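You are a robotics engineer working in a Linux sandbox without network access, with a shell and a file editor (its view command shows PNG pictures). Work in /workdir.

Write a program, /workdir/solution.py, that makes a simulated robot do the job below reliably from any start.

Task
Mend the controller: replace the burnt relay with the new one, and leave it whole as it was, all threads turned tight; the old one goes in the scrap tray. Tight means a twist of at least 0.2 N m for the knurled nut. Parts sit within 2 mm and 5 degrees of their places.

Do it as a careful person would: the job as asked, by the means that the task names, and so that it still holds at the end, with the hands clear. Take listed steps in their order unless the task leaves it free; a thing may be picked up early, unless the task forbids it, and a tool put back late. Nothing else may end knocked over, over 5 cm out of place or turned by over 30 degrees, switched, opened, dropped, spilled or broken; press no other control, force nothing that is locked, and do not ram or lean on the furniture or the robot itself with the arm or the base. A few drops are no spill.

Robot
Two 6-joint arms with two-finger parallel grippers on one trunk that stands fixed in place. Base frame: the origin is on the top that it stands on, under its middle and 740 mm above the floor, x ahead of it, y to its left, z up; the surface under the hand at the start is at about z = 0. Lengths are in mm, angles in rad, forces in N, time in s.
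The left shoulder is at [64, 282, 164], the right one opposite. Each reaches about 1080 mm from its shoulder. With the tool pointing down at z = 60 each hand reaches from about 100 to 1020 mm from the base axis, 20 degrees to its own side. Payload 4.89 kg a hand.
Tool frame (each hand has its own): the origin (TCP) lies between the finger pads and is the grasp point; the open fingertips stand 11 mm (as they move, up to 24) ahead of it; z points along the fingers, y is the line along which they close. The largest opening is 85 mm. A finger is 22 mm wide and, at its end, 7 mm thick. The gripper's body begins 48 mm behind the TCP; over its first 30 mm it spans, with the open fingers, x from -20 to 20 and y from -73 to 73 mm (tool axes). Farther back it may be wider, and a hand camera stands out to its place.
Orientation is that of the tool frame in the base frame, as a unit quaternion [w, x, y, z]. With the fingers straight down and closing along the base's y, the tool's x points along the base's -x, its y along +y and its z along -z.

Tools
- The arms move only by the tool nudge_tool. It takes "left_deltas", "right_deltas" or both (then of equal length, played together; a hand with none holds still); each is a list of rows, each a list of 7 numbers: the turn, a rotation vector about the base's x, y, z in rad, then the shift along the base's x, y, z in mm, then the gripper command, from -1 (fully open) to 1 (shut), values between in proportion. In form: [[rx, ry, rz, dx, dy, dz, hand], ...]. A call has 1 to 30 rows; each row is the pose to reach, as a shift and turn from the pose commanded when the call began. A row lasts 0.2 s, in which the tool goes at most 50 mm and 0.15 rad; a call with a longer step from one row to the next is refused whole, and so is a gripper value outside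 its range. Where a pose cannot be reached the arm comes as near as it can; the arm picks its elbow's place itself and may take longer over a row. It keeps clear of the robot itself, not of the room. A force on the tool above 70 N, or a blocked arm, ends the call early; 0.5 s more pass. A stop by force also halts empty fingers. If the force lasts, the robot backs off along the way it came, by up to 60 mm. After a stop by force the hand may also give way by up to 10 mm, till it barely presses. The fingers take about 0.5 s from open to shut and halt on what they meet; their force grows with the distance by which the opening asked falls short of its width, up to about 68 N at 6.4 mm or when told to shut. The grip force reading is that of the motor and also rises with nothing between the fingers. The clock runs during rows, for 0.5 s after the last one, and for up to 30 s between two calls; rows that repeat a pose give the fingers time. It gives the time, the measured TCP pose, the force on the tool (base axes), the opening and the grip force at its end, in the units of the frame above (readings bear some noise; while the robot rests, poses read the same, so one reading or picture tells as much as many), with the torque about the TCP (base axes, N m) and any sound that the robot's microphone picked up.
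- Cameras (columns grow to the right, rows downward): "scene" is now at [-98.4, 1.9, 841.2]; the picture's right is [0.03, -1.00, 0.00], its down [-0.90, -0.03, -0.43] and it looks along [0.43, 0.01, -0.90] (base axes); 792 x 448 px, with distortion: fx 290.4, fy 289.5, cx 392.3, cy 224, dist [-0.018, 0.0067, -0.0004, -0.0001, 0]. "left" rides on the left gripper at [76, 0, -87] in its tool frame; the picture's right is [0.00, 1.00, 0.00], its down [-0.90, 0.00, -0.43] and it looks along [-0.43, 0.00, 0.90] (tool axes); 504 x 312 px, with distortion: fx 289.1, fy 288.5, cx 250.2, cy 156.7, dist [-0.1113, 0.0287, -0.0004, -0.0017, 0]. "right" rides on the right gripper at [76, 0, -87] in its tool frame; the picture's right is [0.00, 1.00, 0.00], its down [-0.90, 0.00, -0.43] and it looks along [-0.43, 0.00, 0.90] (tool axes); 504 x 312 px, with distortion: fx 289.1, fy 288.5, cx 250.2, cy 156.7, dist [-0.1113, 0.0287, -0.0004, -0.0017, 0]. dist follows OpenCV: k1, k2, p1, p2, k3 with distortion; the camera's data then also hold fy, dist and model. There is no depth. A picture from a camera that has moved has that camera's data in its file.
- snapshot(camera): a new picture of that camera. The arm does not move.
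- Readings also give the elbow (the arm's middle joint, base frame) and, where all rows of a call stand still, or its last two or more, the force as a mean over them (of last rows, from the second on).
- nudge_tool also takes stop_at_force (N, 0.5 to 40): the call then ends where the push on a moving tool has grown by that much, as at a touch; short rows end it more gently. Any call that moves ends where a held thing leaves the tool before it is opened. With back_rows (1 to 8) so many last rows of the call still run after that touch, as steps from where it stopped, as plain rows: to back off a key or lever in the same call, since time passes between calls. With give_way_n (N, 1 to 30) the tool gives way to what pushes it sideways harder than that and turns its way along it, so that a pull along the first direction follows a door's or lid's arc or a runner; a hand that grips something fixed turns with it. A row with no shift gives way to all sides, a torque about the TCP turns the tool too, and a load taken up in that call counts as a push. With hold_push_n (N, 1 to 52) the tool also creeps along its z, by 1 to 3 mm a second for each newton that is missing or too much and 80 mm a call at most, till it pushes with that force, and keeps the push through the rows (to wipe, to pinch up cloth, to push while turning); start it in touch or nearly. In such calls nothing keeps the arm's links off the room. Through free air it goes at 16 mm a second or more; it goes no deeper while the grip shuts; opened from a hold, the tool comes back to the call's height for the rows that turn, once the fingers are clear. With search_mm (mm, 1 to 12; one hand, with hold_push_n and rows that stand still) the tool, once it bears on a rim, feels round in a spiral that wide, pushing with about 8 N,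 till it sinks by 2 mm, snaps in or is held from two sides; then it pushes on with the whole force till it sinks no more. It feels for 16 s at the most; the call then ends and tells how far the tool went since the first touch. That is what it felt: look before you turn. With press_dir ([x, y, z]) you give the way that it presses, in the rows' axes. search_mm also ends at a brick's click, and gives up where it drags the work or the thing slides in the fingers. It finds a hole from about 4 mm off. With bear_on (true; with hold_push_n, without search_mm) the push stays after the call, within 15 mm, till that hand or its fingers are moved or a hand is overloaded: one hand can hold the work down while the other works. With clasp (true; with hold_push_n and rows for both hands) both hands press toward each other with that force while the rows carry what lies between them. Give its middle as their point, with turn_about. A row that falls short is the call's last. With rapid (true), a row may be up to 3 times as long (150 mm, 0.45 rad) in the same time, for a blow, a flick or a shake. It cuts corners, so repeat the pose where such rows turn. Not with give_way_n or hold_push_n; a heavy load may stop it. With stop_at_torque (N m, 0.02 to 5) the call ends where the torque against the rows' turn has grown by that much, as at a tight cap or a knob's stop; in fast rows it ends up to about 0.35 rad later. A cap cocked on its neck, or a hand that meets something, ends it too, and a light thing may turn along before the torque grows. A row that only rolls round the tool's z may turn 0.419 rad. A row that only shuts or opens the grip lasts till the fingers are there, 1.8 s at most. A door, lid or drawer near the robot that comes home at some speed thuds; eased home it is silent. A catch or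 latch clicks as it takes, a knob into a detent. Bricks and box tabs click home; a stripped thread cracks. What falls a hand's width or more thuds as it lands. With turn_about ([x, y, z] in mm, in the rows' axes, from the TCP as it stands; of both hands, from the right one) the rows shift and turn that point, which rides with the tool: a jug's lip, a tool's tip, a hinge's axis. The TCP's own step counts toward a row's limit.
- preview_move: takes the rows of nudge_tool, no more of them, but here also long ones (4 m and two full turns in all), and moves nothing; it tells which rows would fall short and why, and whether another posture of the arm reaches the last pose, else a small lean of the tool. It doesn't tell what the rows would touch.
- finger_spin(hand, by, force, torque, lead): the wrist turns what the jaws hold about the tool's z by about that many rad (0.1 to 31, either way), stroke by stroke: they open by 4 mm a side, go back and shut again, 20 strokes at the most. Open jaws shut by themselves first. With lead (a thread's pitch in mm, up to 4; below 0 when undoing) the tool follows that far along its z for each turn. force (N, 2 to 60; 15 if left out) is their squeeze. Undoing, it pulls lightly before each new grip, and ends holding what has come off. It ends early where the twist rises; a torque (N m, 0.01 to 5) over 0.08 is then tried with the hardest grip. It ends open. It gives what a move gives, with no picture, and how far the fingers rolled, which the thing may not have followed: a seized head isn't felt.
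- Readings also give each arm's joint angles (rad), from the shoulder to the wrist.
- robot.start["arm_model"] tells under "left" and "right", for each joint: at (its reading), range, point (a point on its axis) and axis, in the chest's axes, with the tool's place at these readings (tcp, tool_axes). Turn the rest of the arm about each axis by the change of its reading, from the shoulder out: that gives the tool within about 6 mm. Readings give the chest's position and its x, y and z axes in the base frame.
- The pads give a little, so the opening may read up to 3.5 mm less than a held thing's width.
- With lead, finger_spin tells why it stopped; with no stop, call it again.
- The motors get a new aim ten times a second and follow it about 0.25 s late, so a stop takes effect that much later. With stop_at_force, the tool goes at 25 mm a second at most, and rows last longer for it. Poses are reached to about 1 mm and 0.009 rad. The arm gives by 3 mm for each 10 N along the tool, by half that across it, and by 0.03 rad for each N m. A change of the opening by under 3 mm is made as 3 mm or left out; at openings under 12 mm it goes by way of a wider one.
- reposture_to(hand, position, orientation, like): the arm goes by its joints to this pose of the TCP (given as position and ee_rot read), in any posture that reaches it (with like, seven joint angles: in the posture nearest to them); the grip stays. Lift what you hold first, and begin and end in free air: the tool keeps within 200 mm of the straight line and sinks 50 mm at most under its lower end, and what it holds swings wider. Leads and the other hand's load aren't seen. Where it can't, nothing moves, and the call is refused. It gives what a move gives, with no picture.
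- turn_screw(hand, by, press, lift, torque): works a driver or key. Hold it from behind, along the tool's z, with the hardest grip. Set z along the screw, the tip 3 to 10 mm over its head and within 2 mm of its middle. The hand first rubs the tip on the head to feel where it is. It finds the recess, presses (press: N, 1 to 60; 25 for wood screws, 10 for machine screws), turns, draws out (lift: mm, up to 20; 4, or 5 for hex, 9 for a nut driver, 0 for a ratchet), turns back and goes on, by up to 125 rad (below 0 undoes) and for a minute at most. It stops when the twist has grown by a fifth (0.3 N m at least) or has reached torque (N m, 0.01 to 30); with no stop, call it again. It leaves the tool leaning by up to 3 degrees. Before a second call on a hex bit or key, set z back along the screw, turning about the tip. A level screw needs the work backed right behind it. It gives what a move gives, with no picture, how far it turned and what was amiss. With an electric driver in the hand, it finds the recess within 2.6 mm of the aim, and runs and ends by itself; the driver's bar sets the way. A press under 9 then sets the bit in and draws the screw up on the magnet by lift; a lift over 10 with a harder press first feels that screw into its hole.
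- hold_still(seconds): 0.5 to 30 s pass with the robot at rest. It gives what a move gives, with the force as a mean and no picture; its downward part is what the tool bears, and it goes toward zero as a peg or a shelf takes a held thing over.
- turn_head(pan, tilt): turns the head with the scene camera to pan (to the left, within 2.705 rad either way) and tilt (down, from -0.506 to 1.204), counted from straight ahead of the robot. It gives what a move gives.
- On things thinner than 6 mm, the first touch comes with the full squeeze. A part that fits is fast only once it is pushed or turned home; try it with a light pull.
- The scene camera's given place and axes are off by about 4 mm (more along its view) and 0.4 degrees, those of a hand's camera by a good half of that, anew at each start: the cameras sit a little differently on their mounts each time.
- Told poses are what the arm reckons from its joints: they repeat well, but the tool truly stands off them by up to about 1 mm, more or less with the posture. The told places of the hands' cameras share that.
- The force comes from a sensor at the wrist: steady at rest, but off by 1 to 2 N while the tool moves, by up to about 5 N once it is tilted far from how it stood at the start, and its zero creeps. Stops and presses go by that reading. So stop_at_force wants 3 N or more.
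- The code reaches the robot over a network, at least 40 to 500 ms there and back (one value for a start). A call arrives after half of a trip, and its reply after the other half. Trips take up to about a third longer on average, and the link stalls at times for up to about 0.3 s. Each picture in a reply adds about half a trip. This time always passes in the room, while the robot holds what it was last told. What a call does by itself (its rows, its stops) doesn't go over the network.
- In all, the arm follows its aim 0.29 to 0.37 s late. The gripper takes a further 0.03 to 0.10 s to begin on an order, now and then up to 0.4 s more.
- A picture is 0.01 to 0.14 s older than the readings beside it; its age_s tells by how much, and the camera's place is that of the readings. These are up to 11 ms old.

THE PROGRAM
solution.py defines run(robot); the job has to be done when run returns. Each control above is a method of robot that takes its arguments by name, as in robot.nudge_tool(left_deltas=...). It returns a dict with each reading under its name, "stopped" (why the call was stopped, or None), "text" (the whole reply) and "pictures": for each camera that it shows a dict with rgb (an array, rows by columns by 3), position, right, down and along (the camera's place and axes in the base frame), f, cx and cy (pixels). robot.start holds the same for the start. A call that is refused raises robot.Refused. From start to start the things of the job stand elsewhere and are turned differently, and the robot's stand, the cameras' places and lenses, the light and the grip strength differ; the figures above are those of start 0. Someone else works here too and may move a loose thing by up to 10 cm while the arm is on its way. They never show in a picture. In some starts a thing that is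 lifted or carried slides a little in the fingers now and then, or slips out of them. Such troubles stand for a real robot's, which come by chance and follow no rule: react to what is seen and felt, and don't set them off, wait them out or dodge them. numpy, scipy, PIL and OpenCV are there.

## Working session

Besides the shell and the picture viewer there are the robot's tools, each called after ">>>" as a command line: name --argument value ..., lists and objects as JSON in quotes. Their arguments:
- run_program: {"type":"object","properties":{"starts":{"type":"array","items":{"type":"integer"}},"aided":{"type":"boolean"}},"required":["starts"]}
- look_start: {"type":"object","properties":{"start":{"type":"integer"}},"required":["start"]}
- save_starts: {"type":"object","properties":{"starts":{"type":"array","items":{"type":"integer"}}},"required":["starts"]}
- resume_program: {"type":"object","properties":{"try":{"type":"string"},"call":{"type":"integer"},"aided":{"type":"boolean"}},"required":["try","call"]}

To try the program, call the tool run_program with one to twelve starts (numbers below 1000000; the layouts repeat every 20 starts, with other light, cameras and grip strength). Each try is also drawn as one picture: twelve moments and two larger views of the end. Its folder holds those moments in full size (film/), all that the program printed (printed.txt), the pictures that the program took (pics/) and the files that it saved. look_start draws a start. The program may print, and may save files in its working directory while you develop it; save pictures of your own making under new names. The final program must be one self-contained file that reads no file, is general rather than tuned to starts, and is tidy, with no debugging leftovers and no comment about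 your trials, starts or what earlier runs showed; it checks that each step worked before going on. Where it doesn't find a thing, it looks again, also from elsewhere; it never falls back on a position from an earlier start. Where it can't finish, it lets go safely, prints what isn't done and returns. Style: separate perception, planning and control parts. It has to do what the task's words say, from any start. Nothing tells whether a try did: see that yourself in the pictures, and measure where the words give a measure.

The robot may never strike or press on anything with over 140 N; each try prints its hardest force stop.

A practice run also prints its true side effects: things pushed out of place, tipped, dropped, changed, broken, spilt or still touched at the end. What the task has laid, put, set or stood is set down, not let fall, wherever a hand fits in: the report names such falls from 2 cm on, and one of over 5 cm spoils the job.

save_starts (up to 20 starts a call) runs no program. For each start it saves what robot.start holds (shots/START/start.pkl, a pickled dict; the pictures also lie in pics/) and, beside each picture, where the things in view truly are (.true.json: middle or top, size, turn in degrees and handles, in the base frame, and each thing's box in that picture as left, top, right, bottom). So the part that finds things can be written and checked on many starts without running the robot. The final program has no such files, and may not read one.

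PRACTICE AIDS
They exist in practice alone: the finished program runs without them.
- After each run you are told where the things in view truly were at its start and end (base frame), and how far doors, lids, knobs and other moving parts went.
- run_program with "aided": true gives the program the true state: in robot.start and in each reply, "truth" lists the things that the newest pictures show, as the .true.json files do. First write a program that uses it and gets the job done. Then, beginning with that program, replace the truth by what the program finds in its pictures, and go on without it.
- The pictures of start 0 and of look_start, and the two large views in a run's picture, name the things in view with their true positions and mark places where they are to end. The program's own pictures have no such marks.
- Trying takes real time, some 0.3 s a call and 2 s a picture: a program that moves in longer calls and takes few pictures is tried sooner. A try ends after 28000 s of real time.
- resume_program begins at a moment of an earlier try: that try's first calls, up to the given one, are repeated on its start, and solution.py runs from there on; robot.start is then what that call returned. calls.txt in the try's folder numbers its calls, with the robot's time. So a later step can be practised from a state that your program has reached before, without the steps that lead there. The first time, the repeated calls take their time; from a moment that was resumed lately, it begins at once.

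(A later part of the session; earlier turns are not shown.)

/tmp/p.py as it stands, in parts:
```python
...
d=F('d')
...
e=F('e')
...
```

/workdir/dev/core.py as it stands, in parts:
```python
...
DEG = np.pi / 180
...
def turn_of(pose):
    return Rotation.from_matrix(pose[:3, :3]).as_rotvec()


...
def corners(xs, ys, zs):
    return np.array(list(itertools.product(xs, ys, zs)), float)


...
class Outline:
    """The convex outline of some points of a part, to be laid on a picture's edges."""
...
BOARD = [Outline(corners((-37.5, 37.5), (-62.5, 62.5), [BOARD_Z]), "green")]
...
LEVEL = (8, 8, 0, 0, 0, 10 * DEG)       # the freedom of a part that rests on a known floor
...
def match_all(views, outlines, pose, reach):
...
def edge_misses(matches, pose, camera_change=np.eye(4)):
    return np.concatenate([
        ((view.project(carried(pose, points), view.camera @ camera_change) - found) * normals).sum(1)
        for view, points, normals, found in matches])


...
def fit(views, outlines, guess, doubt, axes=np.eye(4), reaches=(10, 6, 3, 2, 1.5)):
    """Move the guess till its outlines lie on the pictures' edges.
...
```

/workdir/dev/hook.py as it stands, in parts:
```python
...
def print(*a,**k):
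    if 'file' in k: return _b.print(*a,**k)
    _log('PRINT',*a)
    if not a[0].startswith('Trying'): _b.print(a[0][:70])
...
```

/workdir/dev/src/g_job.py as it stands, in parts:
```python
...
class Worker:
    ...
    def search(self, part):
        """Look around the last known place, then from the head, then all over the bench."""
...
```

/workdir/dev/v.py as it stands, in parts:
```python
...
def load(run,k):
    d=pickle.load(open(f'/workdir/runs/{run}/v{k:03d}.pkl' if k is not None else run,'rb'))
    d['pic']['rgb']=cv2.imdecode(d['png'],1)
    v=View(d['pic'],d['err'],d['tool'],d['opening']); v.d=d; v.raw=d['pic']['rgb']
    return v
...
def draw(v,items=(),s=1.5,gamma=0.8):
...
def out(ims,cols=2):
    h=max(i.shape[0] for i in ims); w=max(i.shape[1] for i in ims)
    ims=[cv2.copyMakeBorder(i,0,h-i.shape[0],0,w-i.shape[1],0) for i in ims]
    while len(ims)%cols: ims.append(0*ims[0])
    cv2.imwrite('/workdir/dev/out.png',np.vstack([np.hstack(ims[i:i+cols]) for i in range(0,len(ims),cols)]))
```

```bash
cd /workdir && W=135 KEEP=1 dev/L 022_start3 "STEP plug_in" -63 82; echo; W=150 KEEP=1 dev/L 022_start4 "bar does not go" 60 -38 | grep -v set_down; echo; W=150 KEEP=1 dev/L 022_start4 "bar slipped" 4 9;  echo; W=150 KEEP=1 dev/L 022_start0 "bar slipped" 4 9
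```

```text
C 481.9 put_back l [319.4 111.1 107.7] e [-0.1 0. 0.2] F [0.2 -0.3 -0.5] w 17.9 
C 483.5 settle<put_back l [320.7 111.1 108.] e [-0. 0.1 0.5] F [-0.6 -0.5 0.] w 17.9 
C 484.9 feel<put_back l [320.7 111.1 107.] e [0. 0. 0.] F [-0.2 0. -0.3] w 17.9 stopped in row 3 (left hand): the force on the tool changed by as much
C 485.9 put_back l [320.6 110.9 110.2] e [-0.1 -0.2 0.2] F [-0.7 -0.3 -0.3] w 17.9 
C 487.4 settle<put_back l [320.8 111. 110.1] e [0.5 -0.8 0.1] F [-0.7 -0.3 -0.3] w 17.9 
C 489.1 feel<put_back l [320.5 111.6 105.9] e [0. 0. 0.] F [-0.5 -0.4 0.4] w 17.9 stopped in row 5 (left hand): the force on the tool changed by as mu
C 490.2 put_back l [320.8 111.6 109.] e [0.3 0. 0.1] F [-0.2 -0.2 -0.5] w 17.9 
C 491.7 settle<put_back l [319.7 111.7 108.8] e [0.3 -0.1 -0.1] F [-0.4 -0.2 -0.2] w 17.9 
C 493.6 feel<put_back l [319.9 111.7 100.7] e [0. 0. 0.] F [0.3 -1.3 0.9] w 17.9 stopped in row 6 (left hand): the force on the tool changed by as muc
C 494.7 put_back l [319.7 111.8 103.8] e [-0.2 0.1 0.1] F [-0.9 -0.5 -0.1] w 17.9 
C 496.2 settle<put_back l [318.8 111.5 103.7] e [-0.1 0.5 0.] F [-0.2 -0.5 0.2] w 17.9 
C 497.7 feel<put_back l [318.5 111.5 101.6] e [0. 0. 0.] F [-0.8 -0.5 0.8] w 17.9 stopped in row 4 (left hand): the force on the tool changed by as mu
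C 498.8 put_back l [318.4 111.3 104.6] e [-0.1 -0.2 0.] F [-0.7 -0.4 0.] w 17.9 
C 500.3 settle<put_back l [319.4 110.3 104.2] e [0. 0.1 -0.4] F [-0.9 0.8 -0.6] w 17.9 
C 501.7 feel<put_back l [319.5 110.2 102.2] e [0. 0. 0.] F [0. -0.2 -0.3] w 17.9 stopped in row 3 (left hand): the force on the tool changed by as muc
C 502.8 put_back l [319.3 110.4 105.1] e [-0.2 0.2 -0.1] F [-1.1 1. -1.3] w 17.9 
C 504.3 settle<put_back l [319.4 110.6 105.4] e [-0.9 0.4 0.2] F [-3.2 3.2 0.8] w 17.9 
C 505.9 feel<put_back l [319.9 111.1 100.8] e [0. 0. 0.] F [-0.4 0.3 0.1] w 17.9 stopped in row 4 (left hand): the force on the tool changed by as muc
C 507.0 put_back l [319.3 110.8 103.4] e [-0.6 -0.3 -0.4] F [-1.4 4.1 -1.8] w 17.9 
C 508.5 settle<put_back l [319.2 110.4 103.7] e [-0.6 -0.6 -0.1] F [-0.4 3.6 -0.3] w 17.9 
C 509.9 feel<put_back l [319.4 110.1 102.8] e [0. 0. 0.] F [-1.1 0.2 -0.2] w 17.9 stopped in row 3 (left hand): the force on the tool changed by as mu
C 511.0 put_back l [319.4 110. 105.] e [0. -0.1 -0.8] F [-1. 3.1 -1.6] w 17.9 
C 512.5 settle<put_back l [319.8 110.6 105.8] e [-0.1 -0.4 0.] F [-3.1 1.4 -0.4] w 17.9 

C 569.5 feel<pick<fetch l [451. -102.2 26.] e [-0.2 0.1 0.5] F [-0.6 -0.5 0.9] w 32.6 
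C 570.8 set_opening<close_on<pick l [451. -102.2 26.1] e [-0.2 0.1 0.6] F [-0.7 -0.5 0.9] w 17.9 
P v037 left look<note_load<close_on
 find_in_hand bar [-0.1 0.5 21.1] d[-0.1 0.5 -0.] dr[-0. -0. -0.1] 1.00 true? [451.4 -102.4 5.]
TROUBLE the bar slipped out of the fingers
C 572.9 feel<lift<pick l [451. -102.2 38.2] e [0. 0. 0.] F [-0.5 -0.2 0.2] w 0.0 stopped in row 3 (left hand): the held thing left the tool; the comma
PRINT Trying again: the bar slipped out of the fingers.
C 575.8 feel<back_off l [451.1 -102.2 82.9] e [0.1 0. -0.3] F [-0.9 -0.3 -0.3] w 0.0 
C 578.4 travel<look_over<recover l [451. -102.4 170.1] e [-0.4 0. 0.1] F [-0.6 -0.1 -0.2] w 84.8 
P v038 left look<look<look_over
 T hold-down bar [443.0, -102.0, 5.0] -91.0 0 [0.0, 10.0]
 fit recover [320.1 110.3 63.] r[0. 0. -0.5] 0.00
C 580.4 travel<look_over<search l [451. -102.4 170.] e [-0.4 0. 0.] F [-0.6 -0.4 0.1] w 84.8 
P v039 left look<look<look_over

C 286.7 set_opening<close_on<take_off l [270.6 59.5 83.7] e [-0.4 -0.3 0.2] F [-0.1 -1. 0.8] w 18.0 
P v019 left look<note_load<close_on
 find_in_hand bar [-0.5 -0.1 20.7] d[-0.3 -0.1 0.] dr[-0. -0. -0.2] 0.94 true? [270.7 60. 63.]
C 288.8 feel<lift<take_off l [270.6 59.9 107.6] e [-0.4 0.1 0.1] F [-0.1 -0.2 -0.4] w 18.0 
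TROUBLE the bar slipped out of the fingers
C 292.7 travel<set_aside<take_off l [149.1 -80.4 48.2] e [0. 0. 0.] F [-0.1 -0.5 0.2] w 0.0 stopped in row 9 (left hand): the held thing left the tool
PRINT Trying again: the bar slipped out of the fingers.
C 295.5 feel<back_off l [149. -80.3 93.] e [-0.1 0.1 -0.2] F [-0.5 0.9 -0.2] w 0.0 
C 298.1 travel<look_over<recover l [149.2 -79.8 169.7] e [0. 0.1 -0.3] F [-0.5 0.2 0.2] w 85.3 
P v020 left look<look<look_over
 T hold-down bar [149.0, -79.0, 5.0] -86.0 0 [0.0, 10.0]
 fit recover [271.1 61.1 63.] r[0. 0. 0.3] 0.49
C 299.9 travel<look_over<search l [149.3 -79.8 169.6] e [0.1 0.1 -0.4] F [-0.3 0.2 0.2] w 85.3 
P v021 left look<look<look_overdev/L: line 4: n--63>0?n--63:1: arithmetic syntax error in expression (error token is "63>0?n--63:1")
```

```bash
cd /workdir && sed -i 's/n-$3>0?n-$3:1/n-($3)>0?n-($3):1/; s/n+$4/n+($4)/; s/s\/\\(the readings.\*\/\//s\/\\(the readings.*\/\/; s\/stopped in row . \\(.* changed by as.*\/TOUCH\//' dev/L; W=135 KEEP=1 dev/L 022_start3 "STEP plug_in" -63 84; echo; W=150 KEEP=1 dev/L 022_start4 "STEP put_back" 2 22;
```

```text
C 407.4 travel<plug_in_new_relay l [319.3 109. 113.5] e [-0.5 -0.5 -0.2] F [-0.2 -0.2 -1.] w 28.2 
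P v035 left look<make_sure_of_grip<plug_in_new_relay
 T new relay [319.0, 109.0, 88.0] -90.0 0 [71.0, 105.0]
 find_in_hand new relay [-0.6 0.2 20.7] d[-0.4 0.1 0.] dr[-0. 0. -0.6] 0.91 true? [319. 109.6 92.8]
C 409.7 feel<plug_in_new_relay l [319.5 109. 80.1] e [-0.3 -0.5 0.4] F [-0.6 -0.5 0.] w 28.2 
C 411.0 settle<plug_in_new_relay l [319.4 109.1 80.1] e [-0.4 -0.4 0.4] F [-0.6 -0.4 -0.1] w 28.2 
C 413.4 feel<press_home<plug_in_new_relay l [319.8 109.2 72.9] e [0. 0. 0.] F [0.4 -0.3 0.4] w 28.2 TOUCH
C 414.9 press_home<plug_in_new_relay l [319.8 109.2 72.9] e [0. 0. 2.5] F [-1.2 0.9 6.2] w 28.2 
C 416.5 press_home<plug_in_new_relay l [319.7 109.5 72.5] e [-0.1 0.3 4.6] F [-2.5 1.5 10.8] w 28.2 
C 418.0 press_home<plug_in_new_relay l [319.8 109.5 72.1] e [0. 0.3 6.7] F [-4. 2.7 16.3] w 28.2 
C 419.5 press_home<plug_in_new_relay l [320. 109.5 71.2] e [0.2 0.3 8.3] F [-4.9 3.5 21.5] w 28.2 
C 421.0 press_home<plug_in_new_relay l [320. 109.3 70.6] e [0.2 0.1 10.2] F [-5.8 4.1 26.4] w 28.2 
C 422.5 press_home<plug_in_new_relay l [319.8 109.3 70.1] e [0. 0.1 12.2] F [-7.1 5.1 31.9] w 28.2 
C 424.0 press_home<plug_in_new_relay l [319.8 109.7 66.9] e [0. 0.5 11.5] F [-7.1 4.9 31.3] w 28.2 heard: snap
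C 425.8 press_home<plug_in_new_relay l [319.6 110. 66.9] e [-0.2 0.3 -2.] F [2.4 -0.9 -5.4] w 28.2 
C 426.7 press_home<plug_in_new_relay l [319.6 110.1 66.9] e [-0.2 0.4 -0.3] F [0.6 -0.5 -2.5] w 28.2 
C 427.8 set_opening<release<plug_in_new_relay l [319.6 109.8 67.9] e [-0.2 0.1 0.7] F [-0.3 0.2 0.2] w 40.3 
C 429.3 release<plug_in_new_relay l [319.7 109.7 127.3] e [-0.4 0.4 0.1] F [-0.2 0.2 -0.9] w 40.3 
C 430.8 travel<measure_base<plug_in_new_relay l [319.4 121.6 135.1] e [-0.3 -0.1 0.1] F [-0.7 -0.5 0.2] w 84.8 
P v036 left look<look<measure_base
 T new relay [320.0, 110.0, 42.0] -90.0 0 [25.0, 59.0]
 fit measure_base [319.3 110. 0.] r[0. 0. 0.1] 0.91

 T new relay [320.0, 110.0, 41.0] -90.0 0 [24.0, 58.0]
 fit measure_base [320.1 110.3 0.] r[0. 0. -0.5] 0.63
STEP put_back 461.4 cpu 4
C 464.9 travel<pick<fetch l [189.1 -99.6 85.9] e [-0.6 0.2 0.4] F [-0.5 -0.5 0.7] w 32.6 
P v032 left look<look<pick
 T burnt relay [333.0, -190.0, 21.0] -90.0 0 [4.0, 38.0]
 find bar [189.9 -100.1 5.] r[0. 0. 0.2]
C 467.7 settle<pick<fetch l [189.6 -99.8 48.2] e [-0.3 0.3 0.7] F [-0.4 -0.1 1.2] w 32.3 
C 469.6 feel<pick<fetch l [189.4 -99.6 25.9] e [-0.5 0.5 0.4] F [-0.5 -0.5 1.] w 32.3 
C 470.9 set_opening<close_on<pick l [189.4 -99.6 26.2] e [-0.5 0.5 0.7] F [-0.6 0.1 1.9] w 17.9 
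P v033 left look<note_load<close_on
 T hold-down bar [189.0, -100.0, 5.0] -90.0 0 [0.0, 10.0]
 find_in_hand bar [-0.7 0.2 21.2] d[-0.2 0.2 -0.] dr[-0. -0. -0.2] 1.00 true? [189.5 -100.3 5.]
C 472.8 feel<lift<pick l [189.5 -100.3 38.] e [-0.4 -0.2 0.5] F [-0.6 -0.9 -0.2] w 17.9 
C 475.9 travel<put_back l [318.9 111. 119.] e [-0.9 0. 0.8] F [-0.4 -1.1 0.2] w 17.9 
P v034 left look<make_sure_of_grip<put_back
 T hold-down bar [319.0, 110.0, 95.0] -91.0 0 [90.0, 101.0]
 find_in_hand bar [-0.8 0.5 21.2] d[-0.1 0.2 -0.] dr[-0. -0. -0.] 1.00 true? [319.2 110.1 97.8]
C 477.8 settle<put_back l [319.5 111.2 107.5] e [-0.3 0.2 0.3] F [-0.2 -0.6 0.5] w 17.9 
C 479.3 settle<put_back l [319.4 111.2 107.5] e [-0.4 0.2 0.3] F [-0.2 -0.6 0.8] w 17.9 
C 480.9 feel<put_back l [319.5 111.1 104.5] e [0. 0. 0.] F [-0.1 -0.4 -0.2] w 17.9 TOUCH
C 481.9 put_back l [319.4 111.1 107.7] e [-0.1 0. 0.2] F [0.2 -0.3 -0.5] w 17.9 
C 483.5 settle<put_back l [320.7 111.1 108.] e [-0. 0.1 0.5] F [-0.6 -0.5 0.] w 17.9 
C 484.9 feel<put_back l [320.7 111.1 107.] e [0. 0. 0.] F [-0.2 0. -0.3] w 17.9 TOUCH
C 485.9 put_back l [320.6 110.9 110.2] e [-0.1 -0.2 0.2] F [-0.7 -0.3 -0.3] w 17.9 
```

```bash
cd /workdir/dev && cat >> v.py <<'E'
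def pics(pattern,who):
    import re
    for log in sorted(glob.glob(f'/workdir/runs/{pattern}/log.txt')):
        run=log.split('/')[-2]
        for l in open(log):
            if l.startswith('P v') and re.search(who,l): yield run,int(l[3:6]),load(run,int(l[3:6]))
E
cat > t8.py <<'E'
from v import *
def rect(x,y,z,cy=0,ch=None): return Outline(corners((-x,x),(cy-y,cy+y),[z]),ch)
M=dict(green=BOARD,dark=[rect(37.5,62.5,23.5,ch='dark')],tops=[rect(14,14,58,y) for y in(-44,44)],base=[rect(46,88,22)])
ims=[]
for run,k,v in pics('02[02]*','measure_base'):
    v.channels['dark']=-v.channels['red']; s=''
    for n,o in M.items():
        p,sh=fit([v],o,v.d['controller'],LEVEL,reaches=(4,3,1.5)); s+=' %s %.1f %.1f %.2f (%.2f)'%(n,*p[:2,3],turn_of(p)[2]/DEG,sh)
    print(run,k,s)
    if (run,k) in (('022_start4',31),('022_start3',36)):
        im=draw(v,[(M['dark']+M['tops']+M['base'],fit([v],M['dark'],v.d['controller'],LEVEL,reaches=(4,3,1.5))[0],(255,255,0))],3); ims.append(im[:820,470:1050])
out(ims)
E
python3 t8.py
```

```text
020_start3 17  green 319.4 109.9 -0.08 (0.89) dark 319.4 109.9 -0.11 (0.93) tops 319.6 110.2 -0.15 (0.83) base 320.3 112.7 0.04 (0.88)
020_start3 18  green 319.7 110.0 -0.22 (0.82) dark 319.6 110.0 -0.22 (0.82) tops 319.8 110.0 -0.17 (0.93) base 320.0 113.1 0.18 (0.97)
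020_start3 19  green 319.7 109.7 0.02 (0.77) dark 319.7 109.7 0.01 (0.78) tops 319.8 110.1 -0.21 (0.85) base 320.2 112.9 0.10 (0.94)
020_start3 20  green 319.7 109.9 -0.15 (0.87) dark 319.7 109.9 -0.11 (0.89) tops 320.0 110.2 -0.09 (0.88) base 320.3 113.0 0.38 (0.93)
020_start3 21  green 319.7 110.0 -0.05 (0.89) dark 319.7 110.0 -0.06 (0.89) tops 319.9 110.5 -0.16 (0.98) base 320.5 112.9 0.10 (0.88)
020_start4 17  green 320.0 110.4 0.25 (0.75) dark 320.0 110.4 0.18 (0.81) tops 320.8 110.2 0.98 (0.98) base 321.0 107.1 0.27 (0.90)
020_start4 18  green 319.9 110.4 -0.04 (0.63) dark 320.1 110.5 -0.20 (0.75) tops 320.3 110.5 0.09 (0.97) base 320.1 113.4 0.39 (0.85)
020_start4 19  green 319.7 110.2 0.03 (0.59) dark 319.8 110.2 0.07 (0.61) tops 320.1 110.4 -0.01 (0.91) base 320.3 113.4 0.14 (0.91)
020_start4 20  green 320.1 110.4 -0.37 (0.62) dark 320.1 110.4 -0.38 (0.66) tops 320.2 110.3 0.06 (0.92) base 320.1 113.0 0.16 (0.87)
020_start4 21  green 320.2 110.5 -0.18 (0.73) dark 320.3 110.6 -0.32 (0.74) tops 320.4 110.4 0.04 (0.91) base 320.3 113.2 0.08 (0.79)
022_start0 25  green 271.1 59.7 -0.55 (0.71) dark 270.9 59.6 -0.37 (0.75) tops 271.1 59.8 -0.07 (0.84) base 271.6 62.2 0.12 (0.82)
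022_start1 23  green 271.0 59.4 0.45 (0.83) dark 271.1 59.4 0.42 (0.84) tops 270.4 59.1 -0.34 (0.84) base 271.0 56.1 0.46 (0.96)
022_start1 32  green 270.4 59.2 0.58 (0.85) dark 270.4 59.1 0.60 (0.85) tops 271.3 59.7 -0.31 (0.72) base 271.1 62.0 0.46 (0.96)
022_start1 40  green 271.0 59.1 0.85 (0.83) dark 271.0 59.1 0.70 (0.91) tops 270.3 58.8 -0.32 (0.78) base 270.8 56.2 0.32 (0.85)
022_start1 44  green 271.0 59.5 0.50 (0.83) dark 271.0 59.5 0.52 (0.83) tops 271.0 59.2 0.24 (0.92) base 271.0 56.3 0.44 (0.96)
022_start3 21  green 319.3 109.7 0.19 (0.89) dark 319.3 109.7 0.17 (0.92) tops 319.8 109.3 0.91 (0.94) base 320.1 106.6 0.16 (0.85)
022_start3 32  green 319.7 109.7 0.12 (0.91) dark 319.6 109.7 0.06 (0.92) tops 320.2 109.5 0.83 (0.82) base 319.6 106.9 -0.00 (0.82)
022_start3 36  green 319.3 110.0 0.12 (0.91) dark 319.3 110.1 0.05 (0.92) tops 319.9 109.9 0.86 (0.80) base 320.3 107.3 0.09 (0.96)
022_start4 21  green 320.4 110.1 0.22 (0.83) dark 320.4 110.1 0.21 (0.84) tops 320.2 110.0 -0.01 (0.93) base 320.8 106.7 0.39 (0.88)
022_start4 27  green 319.7 109.7 -0.44 (0.68) dark 319.7 109.7 -0.38 (0.74) tops 319.8 109.6 -0.01 (0.89) base 320.4 112.5 -0.33 (0.79)
022_start4 31  green 320.1 110.3 -0.55 (0.63) dark 320.1 110.3 -0.46 (0.71) tops 320.1 110.3 -0.12 (0.87) base 320.2 113.0 -0.15 (0.90)
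```

View /workdir/dev/out.png

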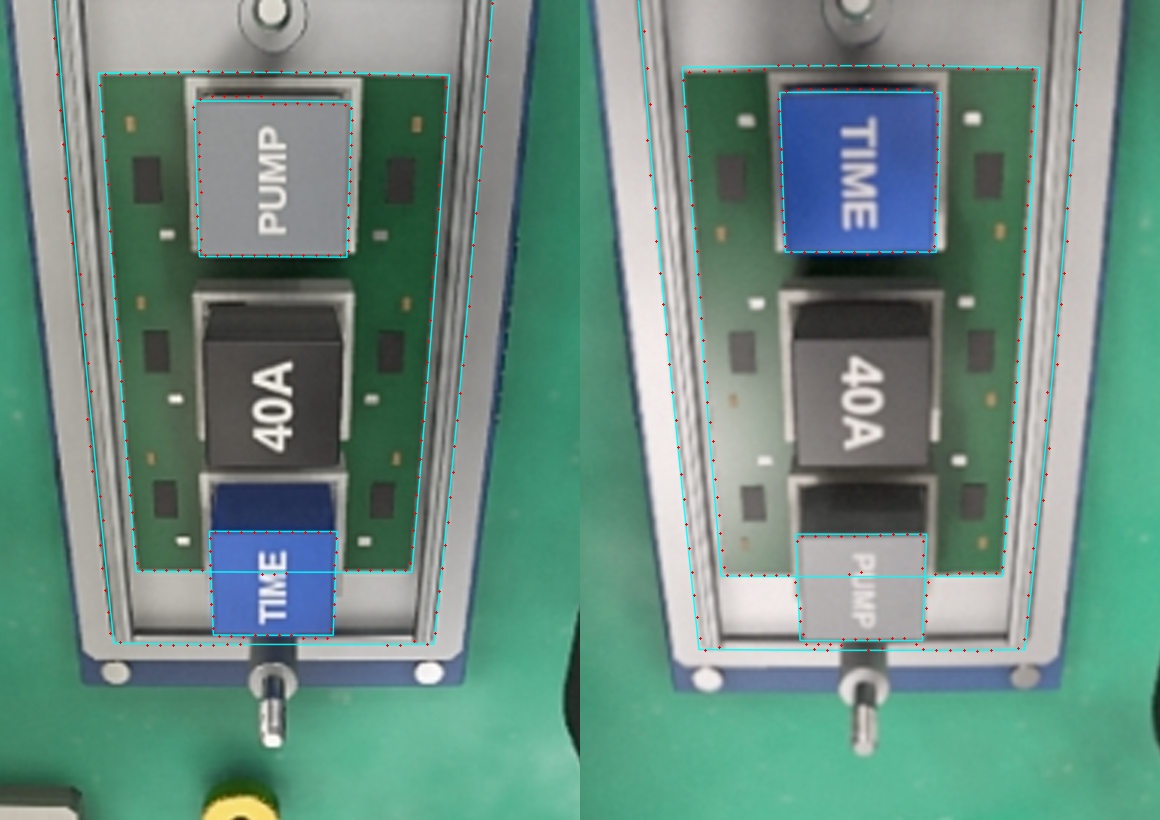

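```bash
cd /workdir/dev && cat > t8.py <<'E'
from v import *
def rect(x,y,z,cy=0,ch=None): return Outline(corners((-x,x),(cy-y,cy+y),[z]),ch)
V=list(pics('02[02]*','measure_base'))
for _,_,v in V: v.channels['dark']=-v.channels['red']
R=[]
for hx,hy,z in itertools.product((36.8,37,37.2),(61.8,62,62.3),(23,23.5,24)):
    o=[rect(hx,hy,z,ch='dark')]; e=[]
    for run,k,v in V:
        p,sh=fit([v],o,v.d['controller'],LEVEL,reaches=(4,3,2)); m,seen=match_all([v],o,p,2); e.append(np.minimum(abs(edge_misses(m,p)),0.7).mean())
    R.append((round(np.mean(e),3),hx,hy,z))
print(sorted(R)[:4]); _,hx,hy,z=min(R)
for run,k,v in V:
    p,sh=fit([v],[rect(hx,hy,z,ch='dark')],v.d['controller'],LEVEL,reaches=(4,3,2)); print(run[2:],k,'%.1f %.1f %.2f (%.2f)'%(*p[:2,3],turn_of(p)[2]/DEG,sh),end=' | ')
E
python3 t8.py
```

```text
[(np.float64(0.229), 37, 62, 24), (np.float64(0.232), 37.2, 62.3, 23), (np.float64(0.233), 37, 62, 23.5), (np.float64(0.242), 37, 61.8, 24)]
0_start3 17 319.5 110.3 -0.08 (0.91) | 0_start3 18 319.7 110.2 -0.08 (0.87) | 0_start3 19 319.8 110.1 -0.08 (0.87) | 0_start3 20 319.8 110.3 -0.06 (0.89) | 0_start3 21 319.8 110.4 -0.08 (0.90) | 0_start4 17 320.2 110.0 0.10 (0.88) | 0_start4 18 320.2 110.7 0.08 (0.86) | 0_start4 19 320.1 110.7 0.04 (0.88) | 0_start4 20 320.1 110.8 0.01 (0.82) | 0_start4 21 320.3 110.7 0.03 (0.93) | 2_start0 25 271.1 59.8 -0.17 (0.87) | 2_start1 23 271.2 59.0 0.58 (0.91) | 2_start1 32 270.5 59.5 0.55 (0.91) | 2_start1 40 271.0 58.8 0.56 (0.91) | 2_start1 44 271.1 59.1 0.32 (0.90) | 2_start3 21 319.3 109.5 0.14 (0.93) | 2_start3 32 319.6 109.4 0.09 (0.89) | 2_start3 36 319.3 109.7 0.07 (0.89) | 2_start4 21 320.4 109.7 0.07 (0.88) | 2_start4 27 319.7 109.9 0.00 (0.89) | 2_start4 31 320.1 110.6 -0.07 (0.88) | 
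```

```bash
cd /workdir && W=150 KEEP=1 dev/L 022_start0 "held thing left the tool; the commanded pose is now the measured one$" 12 18 1
```

```text
 T finned lid [450.0, -180.0, 34.0] -150.0 0 [0.0, 67.0]
 T timer relay [270.0, 104.0, 41.0] -90.0 0 [24.0, 58.0]
 T pump relay [270.0, 16.0, 41.0] -90.0 0 [24.0, 58.0]
 T burnt relay [270.0, 60.0, 41.0] -90.0 0 [24.0, 58.0]
 fit refine [271. 59.8 63.] r[0. 0. -0.] 0.92
C 283.7 settle<take_off l [270.5 59.6 103.1] e [-0.5 -0.2 -0.4] F [-0.5 -0.3 -0.4] w 33.1 
C 285.5 feel<take_off l [270.6 59.5 83.7] e [-0.4 -0.3 0.2] F [-0.2 -0.8 0.8] w 33.1 
C 286.7 set_opening<close_on<take_off l [270.6 59.5 83.7] e [-0.4 -0.3 0.2] F [-0.1 -1. 0.8] w 18.0 
P v019 left look<note_load<close_on
 find_in_hand bar [-0.5 -0.1 20.7] d[-0.3 -0.1 0.] dr[-0. -0. -0.2] 0.94 true? [270.7 60. 63.]
C 288.8 feel<lift<take_off l [270.6 59.9 107.6] e [-0.4 0.1 0.1] F [-0.1 -0.2 -0.4] w 18.0 
TROUBLE the bar slipped out of the fingers
C 292.7 travel<set_aside<take_off l [149.1 -80.4 48.2] e [0. 0. 0.] F [-0.1 -0.5 0.2] w 0.0 stopped in row 9 (left hand): the held thing left the tool
PRINT Trying again: the bar slipped out of the fingers.
C 295.5 feel<back_off l [149. -80.3 93.] e [-0.1 0.1 -0.2] F [-0.5 0.9 -0.2] w 0.0 
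C 298.1 travel<look_over<recover l [149.2 -79.8 169.7] e [0. 0.1 -0.3] F [-0.5 0.2 0.2] w 85.3 
P v020 left look<look<look_over
 T hold-down bar [149.0, -79.0, 5.0] -86.0 0 [0.0, 10.0]
 fit recover [271.1 61.1 63.] r[0. 0. 0.3] 0.49
C 299.9 travel<look_over<search l [149.3 -79.8 169.6] e [0.1 0.1 -0.4] F [-0.3 0.2 0.2] w 85.3 
P v021 left look<look<look_over
 find bar [150.1 -80.5 5.] r[0. 0. 4.4]
C 306.2 travel<pick<fetch l [150.3 -80.6 85.1] e [0.2 -0.1 -0.4] F [-0.9 -0.5 0.3] w 33.1 
P v022 left look<look<pick
 find bar [149.9 -80.4 5.] r[0. 0. 4.4]
C 308.6 settle<pick<fetch l [150.4 -80.6 47.3] e [0.5 -0.2 -0.2] F [-0.5 -0.5 0.] w 33.1 
C 310.4 feel<pick<fetch l [149.7 -80.5 25.6] e [-0.2 -0.1 0.1] F [-0.6 -0.2 0.2] w 33.1 
C 311.6 set_opening<close_on<pick l [149.4 -80.4 25.6] e [-0.5 -0. 0.1] F [-0.6 1.2 3.] w 18.0 
P v023 left look<note_load<close_on
 find_in_hand bar [0.5 -0.2 20.6] d[0.5 -0.2 -0.] dr[-0. 0. -0.] 0.97 true? [149.2 -79.9 5.]
C 313.3 feel<lift<pick l [150.5 -80.7 37.4] e [0.6 -0.3 -0.1] F [0.4 0.1 -0.8] w 18.0 
```

```bash
cd /workdir && W=150 KEEP=1 dev/L 022_start0 "TROUBLE a move was" 9 24; cd dev; python3 - <<'E'
from v import *
L=list(pics('022_start0','scrap_burnt'))
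out([draw(v,[],1.2) for r,k,v in L[1:3]]); print([k for r,k,v in L])
E
```

```text
C 350.8 set_opening<close_on<pull_burnt_relay l [270.9 68.5 64.] e [-0.3 0.4 0.8] F [-0.9 0.6 0.2] w 28.1 
P v026 left look<note_load<close_on
 find_in_hand burnt relay [1.8 -0.1 20.9] d[-0. -0.1 0.] dr[0.4 -0. 0.7] 0.39 true? [270.8 59.6 45.]
C 352.7 settle<pull_burnt_relay<scrap_burnt_relay l [270.9 68.4 64.] e [-0.3 0.3 -2.2] F [1.8 1.5 -12.1] w 28.1 
C 354.3 settle<pull_burnt_relay<scrap_burnt_relay l [270.8 68.3 64.1] e [-0.4 0.2 -5.1] F [3.3 1.1 -21.7] w 28.1 
C 356.0 settle<pull_burnt_relay<scrap_burnt_relay l [270.8 68.1 64.1] e [-0.4 -0. -8.1] F [5.9 -0.3 -30.4] w 28.1 
C 357.6 settle<pull_burnt_relay<scrap_burnt_relay l [270.7 67.8 66.] e [-0.5 -0.3 -9.2] F [0.6 1.9 -33.8] w 28.1 
C 359.2 settle<pull_burnt_relay<scrap_burnt_relay l [271. 67.9 78.9] e [-0.2 -0.2 0.7] F [0.6 0.4 -0.7] w 28.1 heard: pop
C 360.6 base_held_down<pull_burnt_relay<scrap_burnt_relay r [270.9 36.3 70.] e [0. 0. 0.] F [1.3 -1.2 0.4] w 64.4 stopped in row 4 (right hand): the h
TROUBLE a move was stopped: stopped in row 4 (right hand): the held thing left the tool; the commanded pose is now the measured one
PRINT Trying again: a move was stopped: stopped in row 4 (right hand): the held thing left the tool; the commanded pose is now the measured one.
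C 361.6 set_opening<relax<back_off r [270.7 36. 70.4] e [-0.2 -0.3 0.4] F [1.1 -1. 0.] w 73.9 
C 364.4 feel<back_off r [270.9 36.3 115.3] e [0. 0. 0.3] F [0.7 -1. -0.2] w 73.9 
C 367.2 feel<back_off l [270.5 68.2 123.7] e [-0.3 0.2 0.1] F [0.9 0.6 -0.6] w 28.1 
C 372.9 travel<rest<make_room_for r [430.1 -519.6 349.9] e [0.1 0.4 -0.1] F [-0.3 0.2 0.2] w 73.9 
C 376.1 travel<scrap_burnt_relay l [262.8 -170.9 88.8] e [-0.4 -0.4 -0.2] F [0.1 -0.4 -0.1] w 28.1 
P v027 left look<scrap_burnt_relay
 T burnt relay [262.0, -179.0, 66.0] -90.0 0 [49.0, 83.0]
 find tray None
C 381.5 travel<set_aside<scrap_burnt_relay l [382.1 -43.7 61.9] e [-0.2 0.6 -0.1] F [-0.6 -0.6 2.2] w 28.1 
P v028 left look<set_aside<scrap_burnt_relay
 T burnt relay [389.0, -40.0, 39.0] 29.0 0 [22.0, 57.0]
 find_in_hand burnt relay [0.9 -0.6 21.4] d[-0.9 -0.6 0.5] dr[-0.2 0. -0.3] 0.90 true? [391. -39.3 42.9]
 find_slid burnt relay [-2.6 -0. 32.2] d[-4.4 -0. 11.3] dr[0. 13.5 0.] 0.83 true? [398.1 -34.7 35.3]
C 383.4 set_down<set_aside<scrap_burnt_relay l [369.3 -51.4 62.5] e [0.3 0.4 0.5] F [0.4 -1. 3.7] w 28.1 
C 384.8 feel<lower_onto<set_down l [369.3 -51.5 47.5] e [0.3 0.3 -0.1] F [0. -1.1 3.7] w 28.1 
C 387.3 feel<lower_onto<set_down l [369.3 -51.7 38.7] e [0. 0. 0.] F [0.1 -1.1 4.4] w 28.1 TOUCH
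C 388.5 set_opening<release<set_down l [369.3 -51.7 38.7] e [0. 0. 0.] F [0.2 -1.1 3.7] w 40.3 
C 390.0 release<set_down<set_aside l [332.8 -71.8 82.4] e [-0.5 0. 0.1] F [0.4 -0.8 3.1] w 40.3 
C 393.4 travel<look_over<search l [262.3 -179.6 170.5] e [-0.8 -0.2 0.5] F [-1.1 0.3 0.1] w 85.3 
P v029 left look<look<look_over
 T burnt relay [384.0, -43.0, 17.0] 30.0 0 [0.0, 34.0]
 find tray [256.4 -179.9 11.] r[0. 0. 28.2]
TROUBLE the tray was not where it had been
[27, 28]
```

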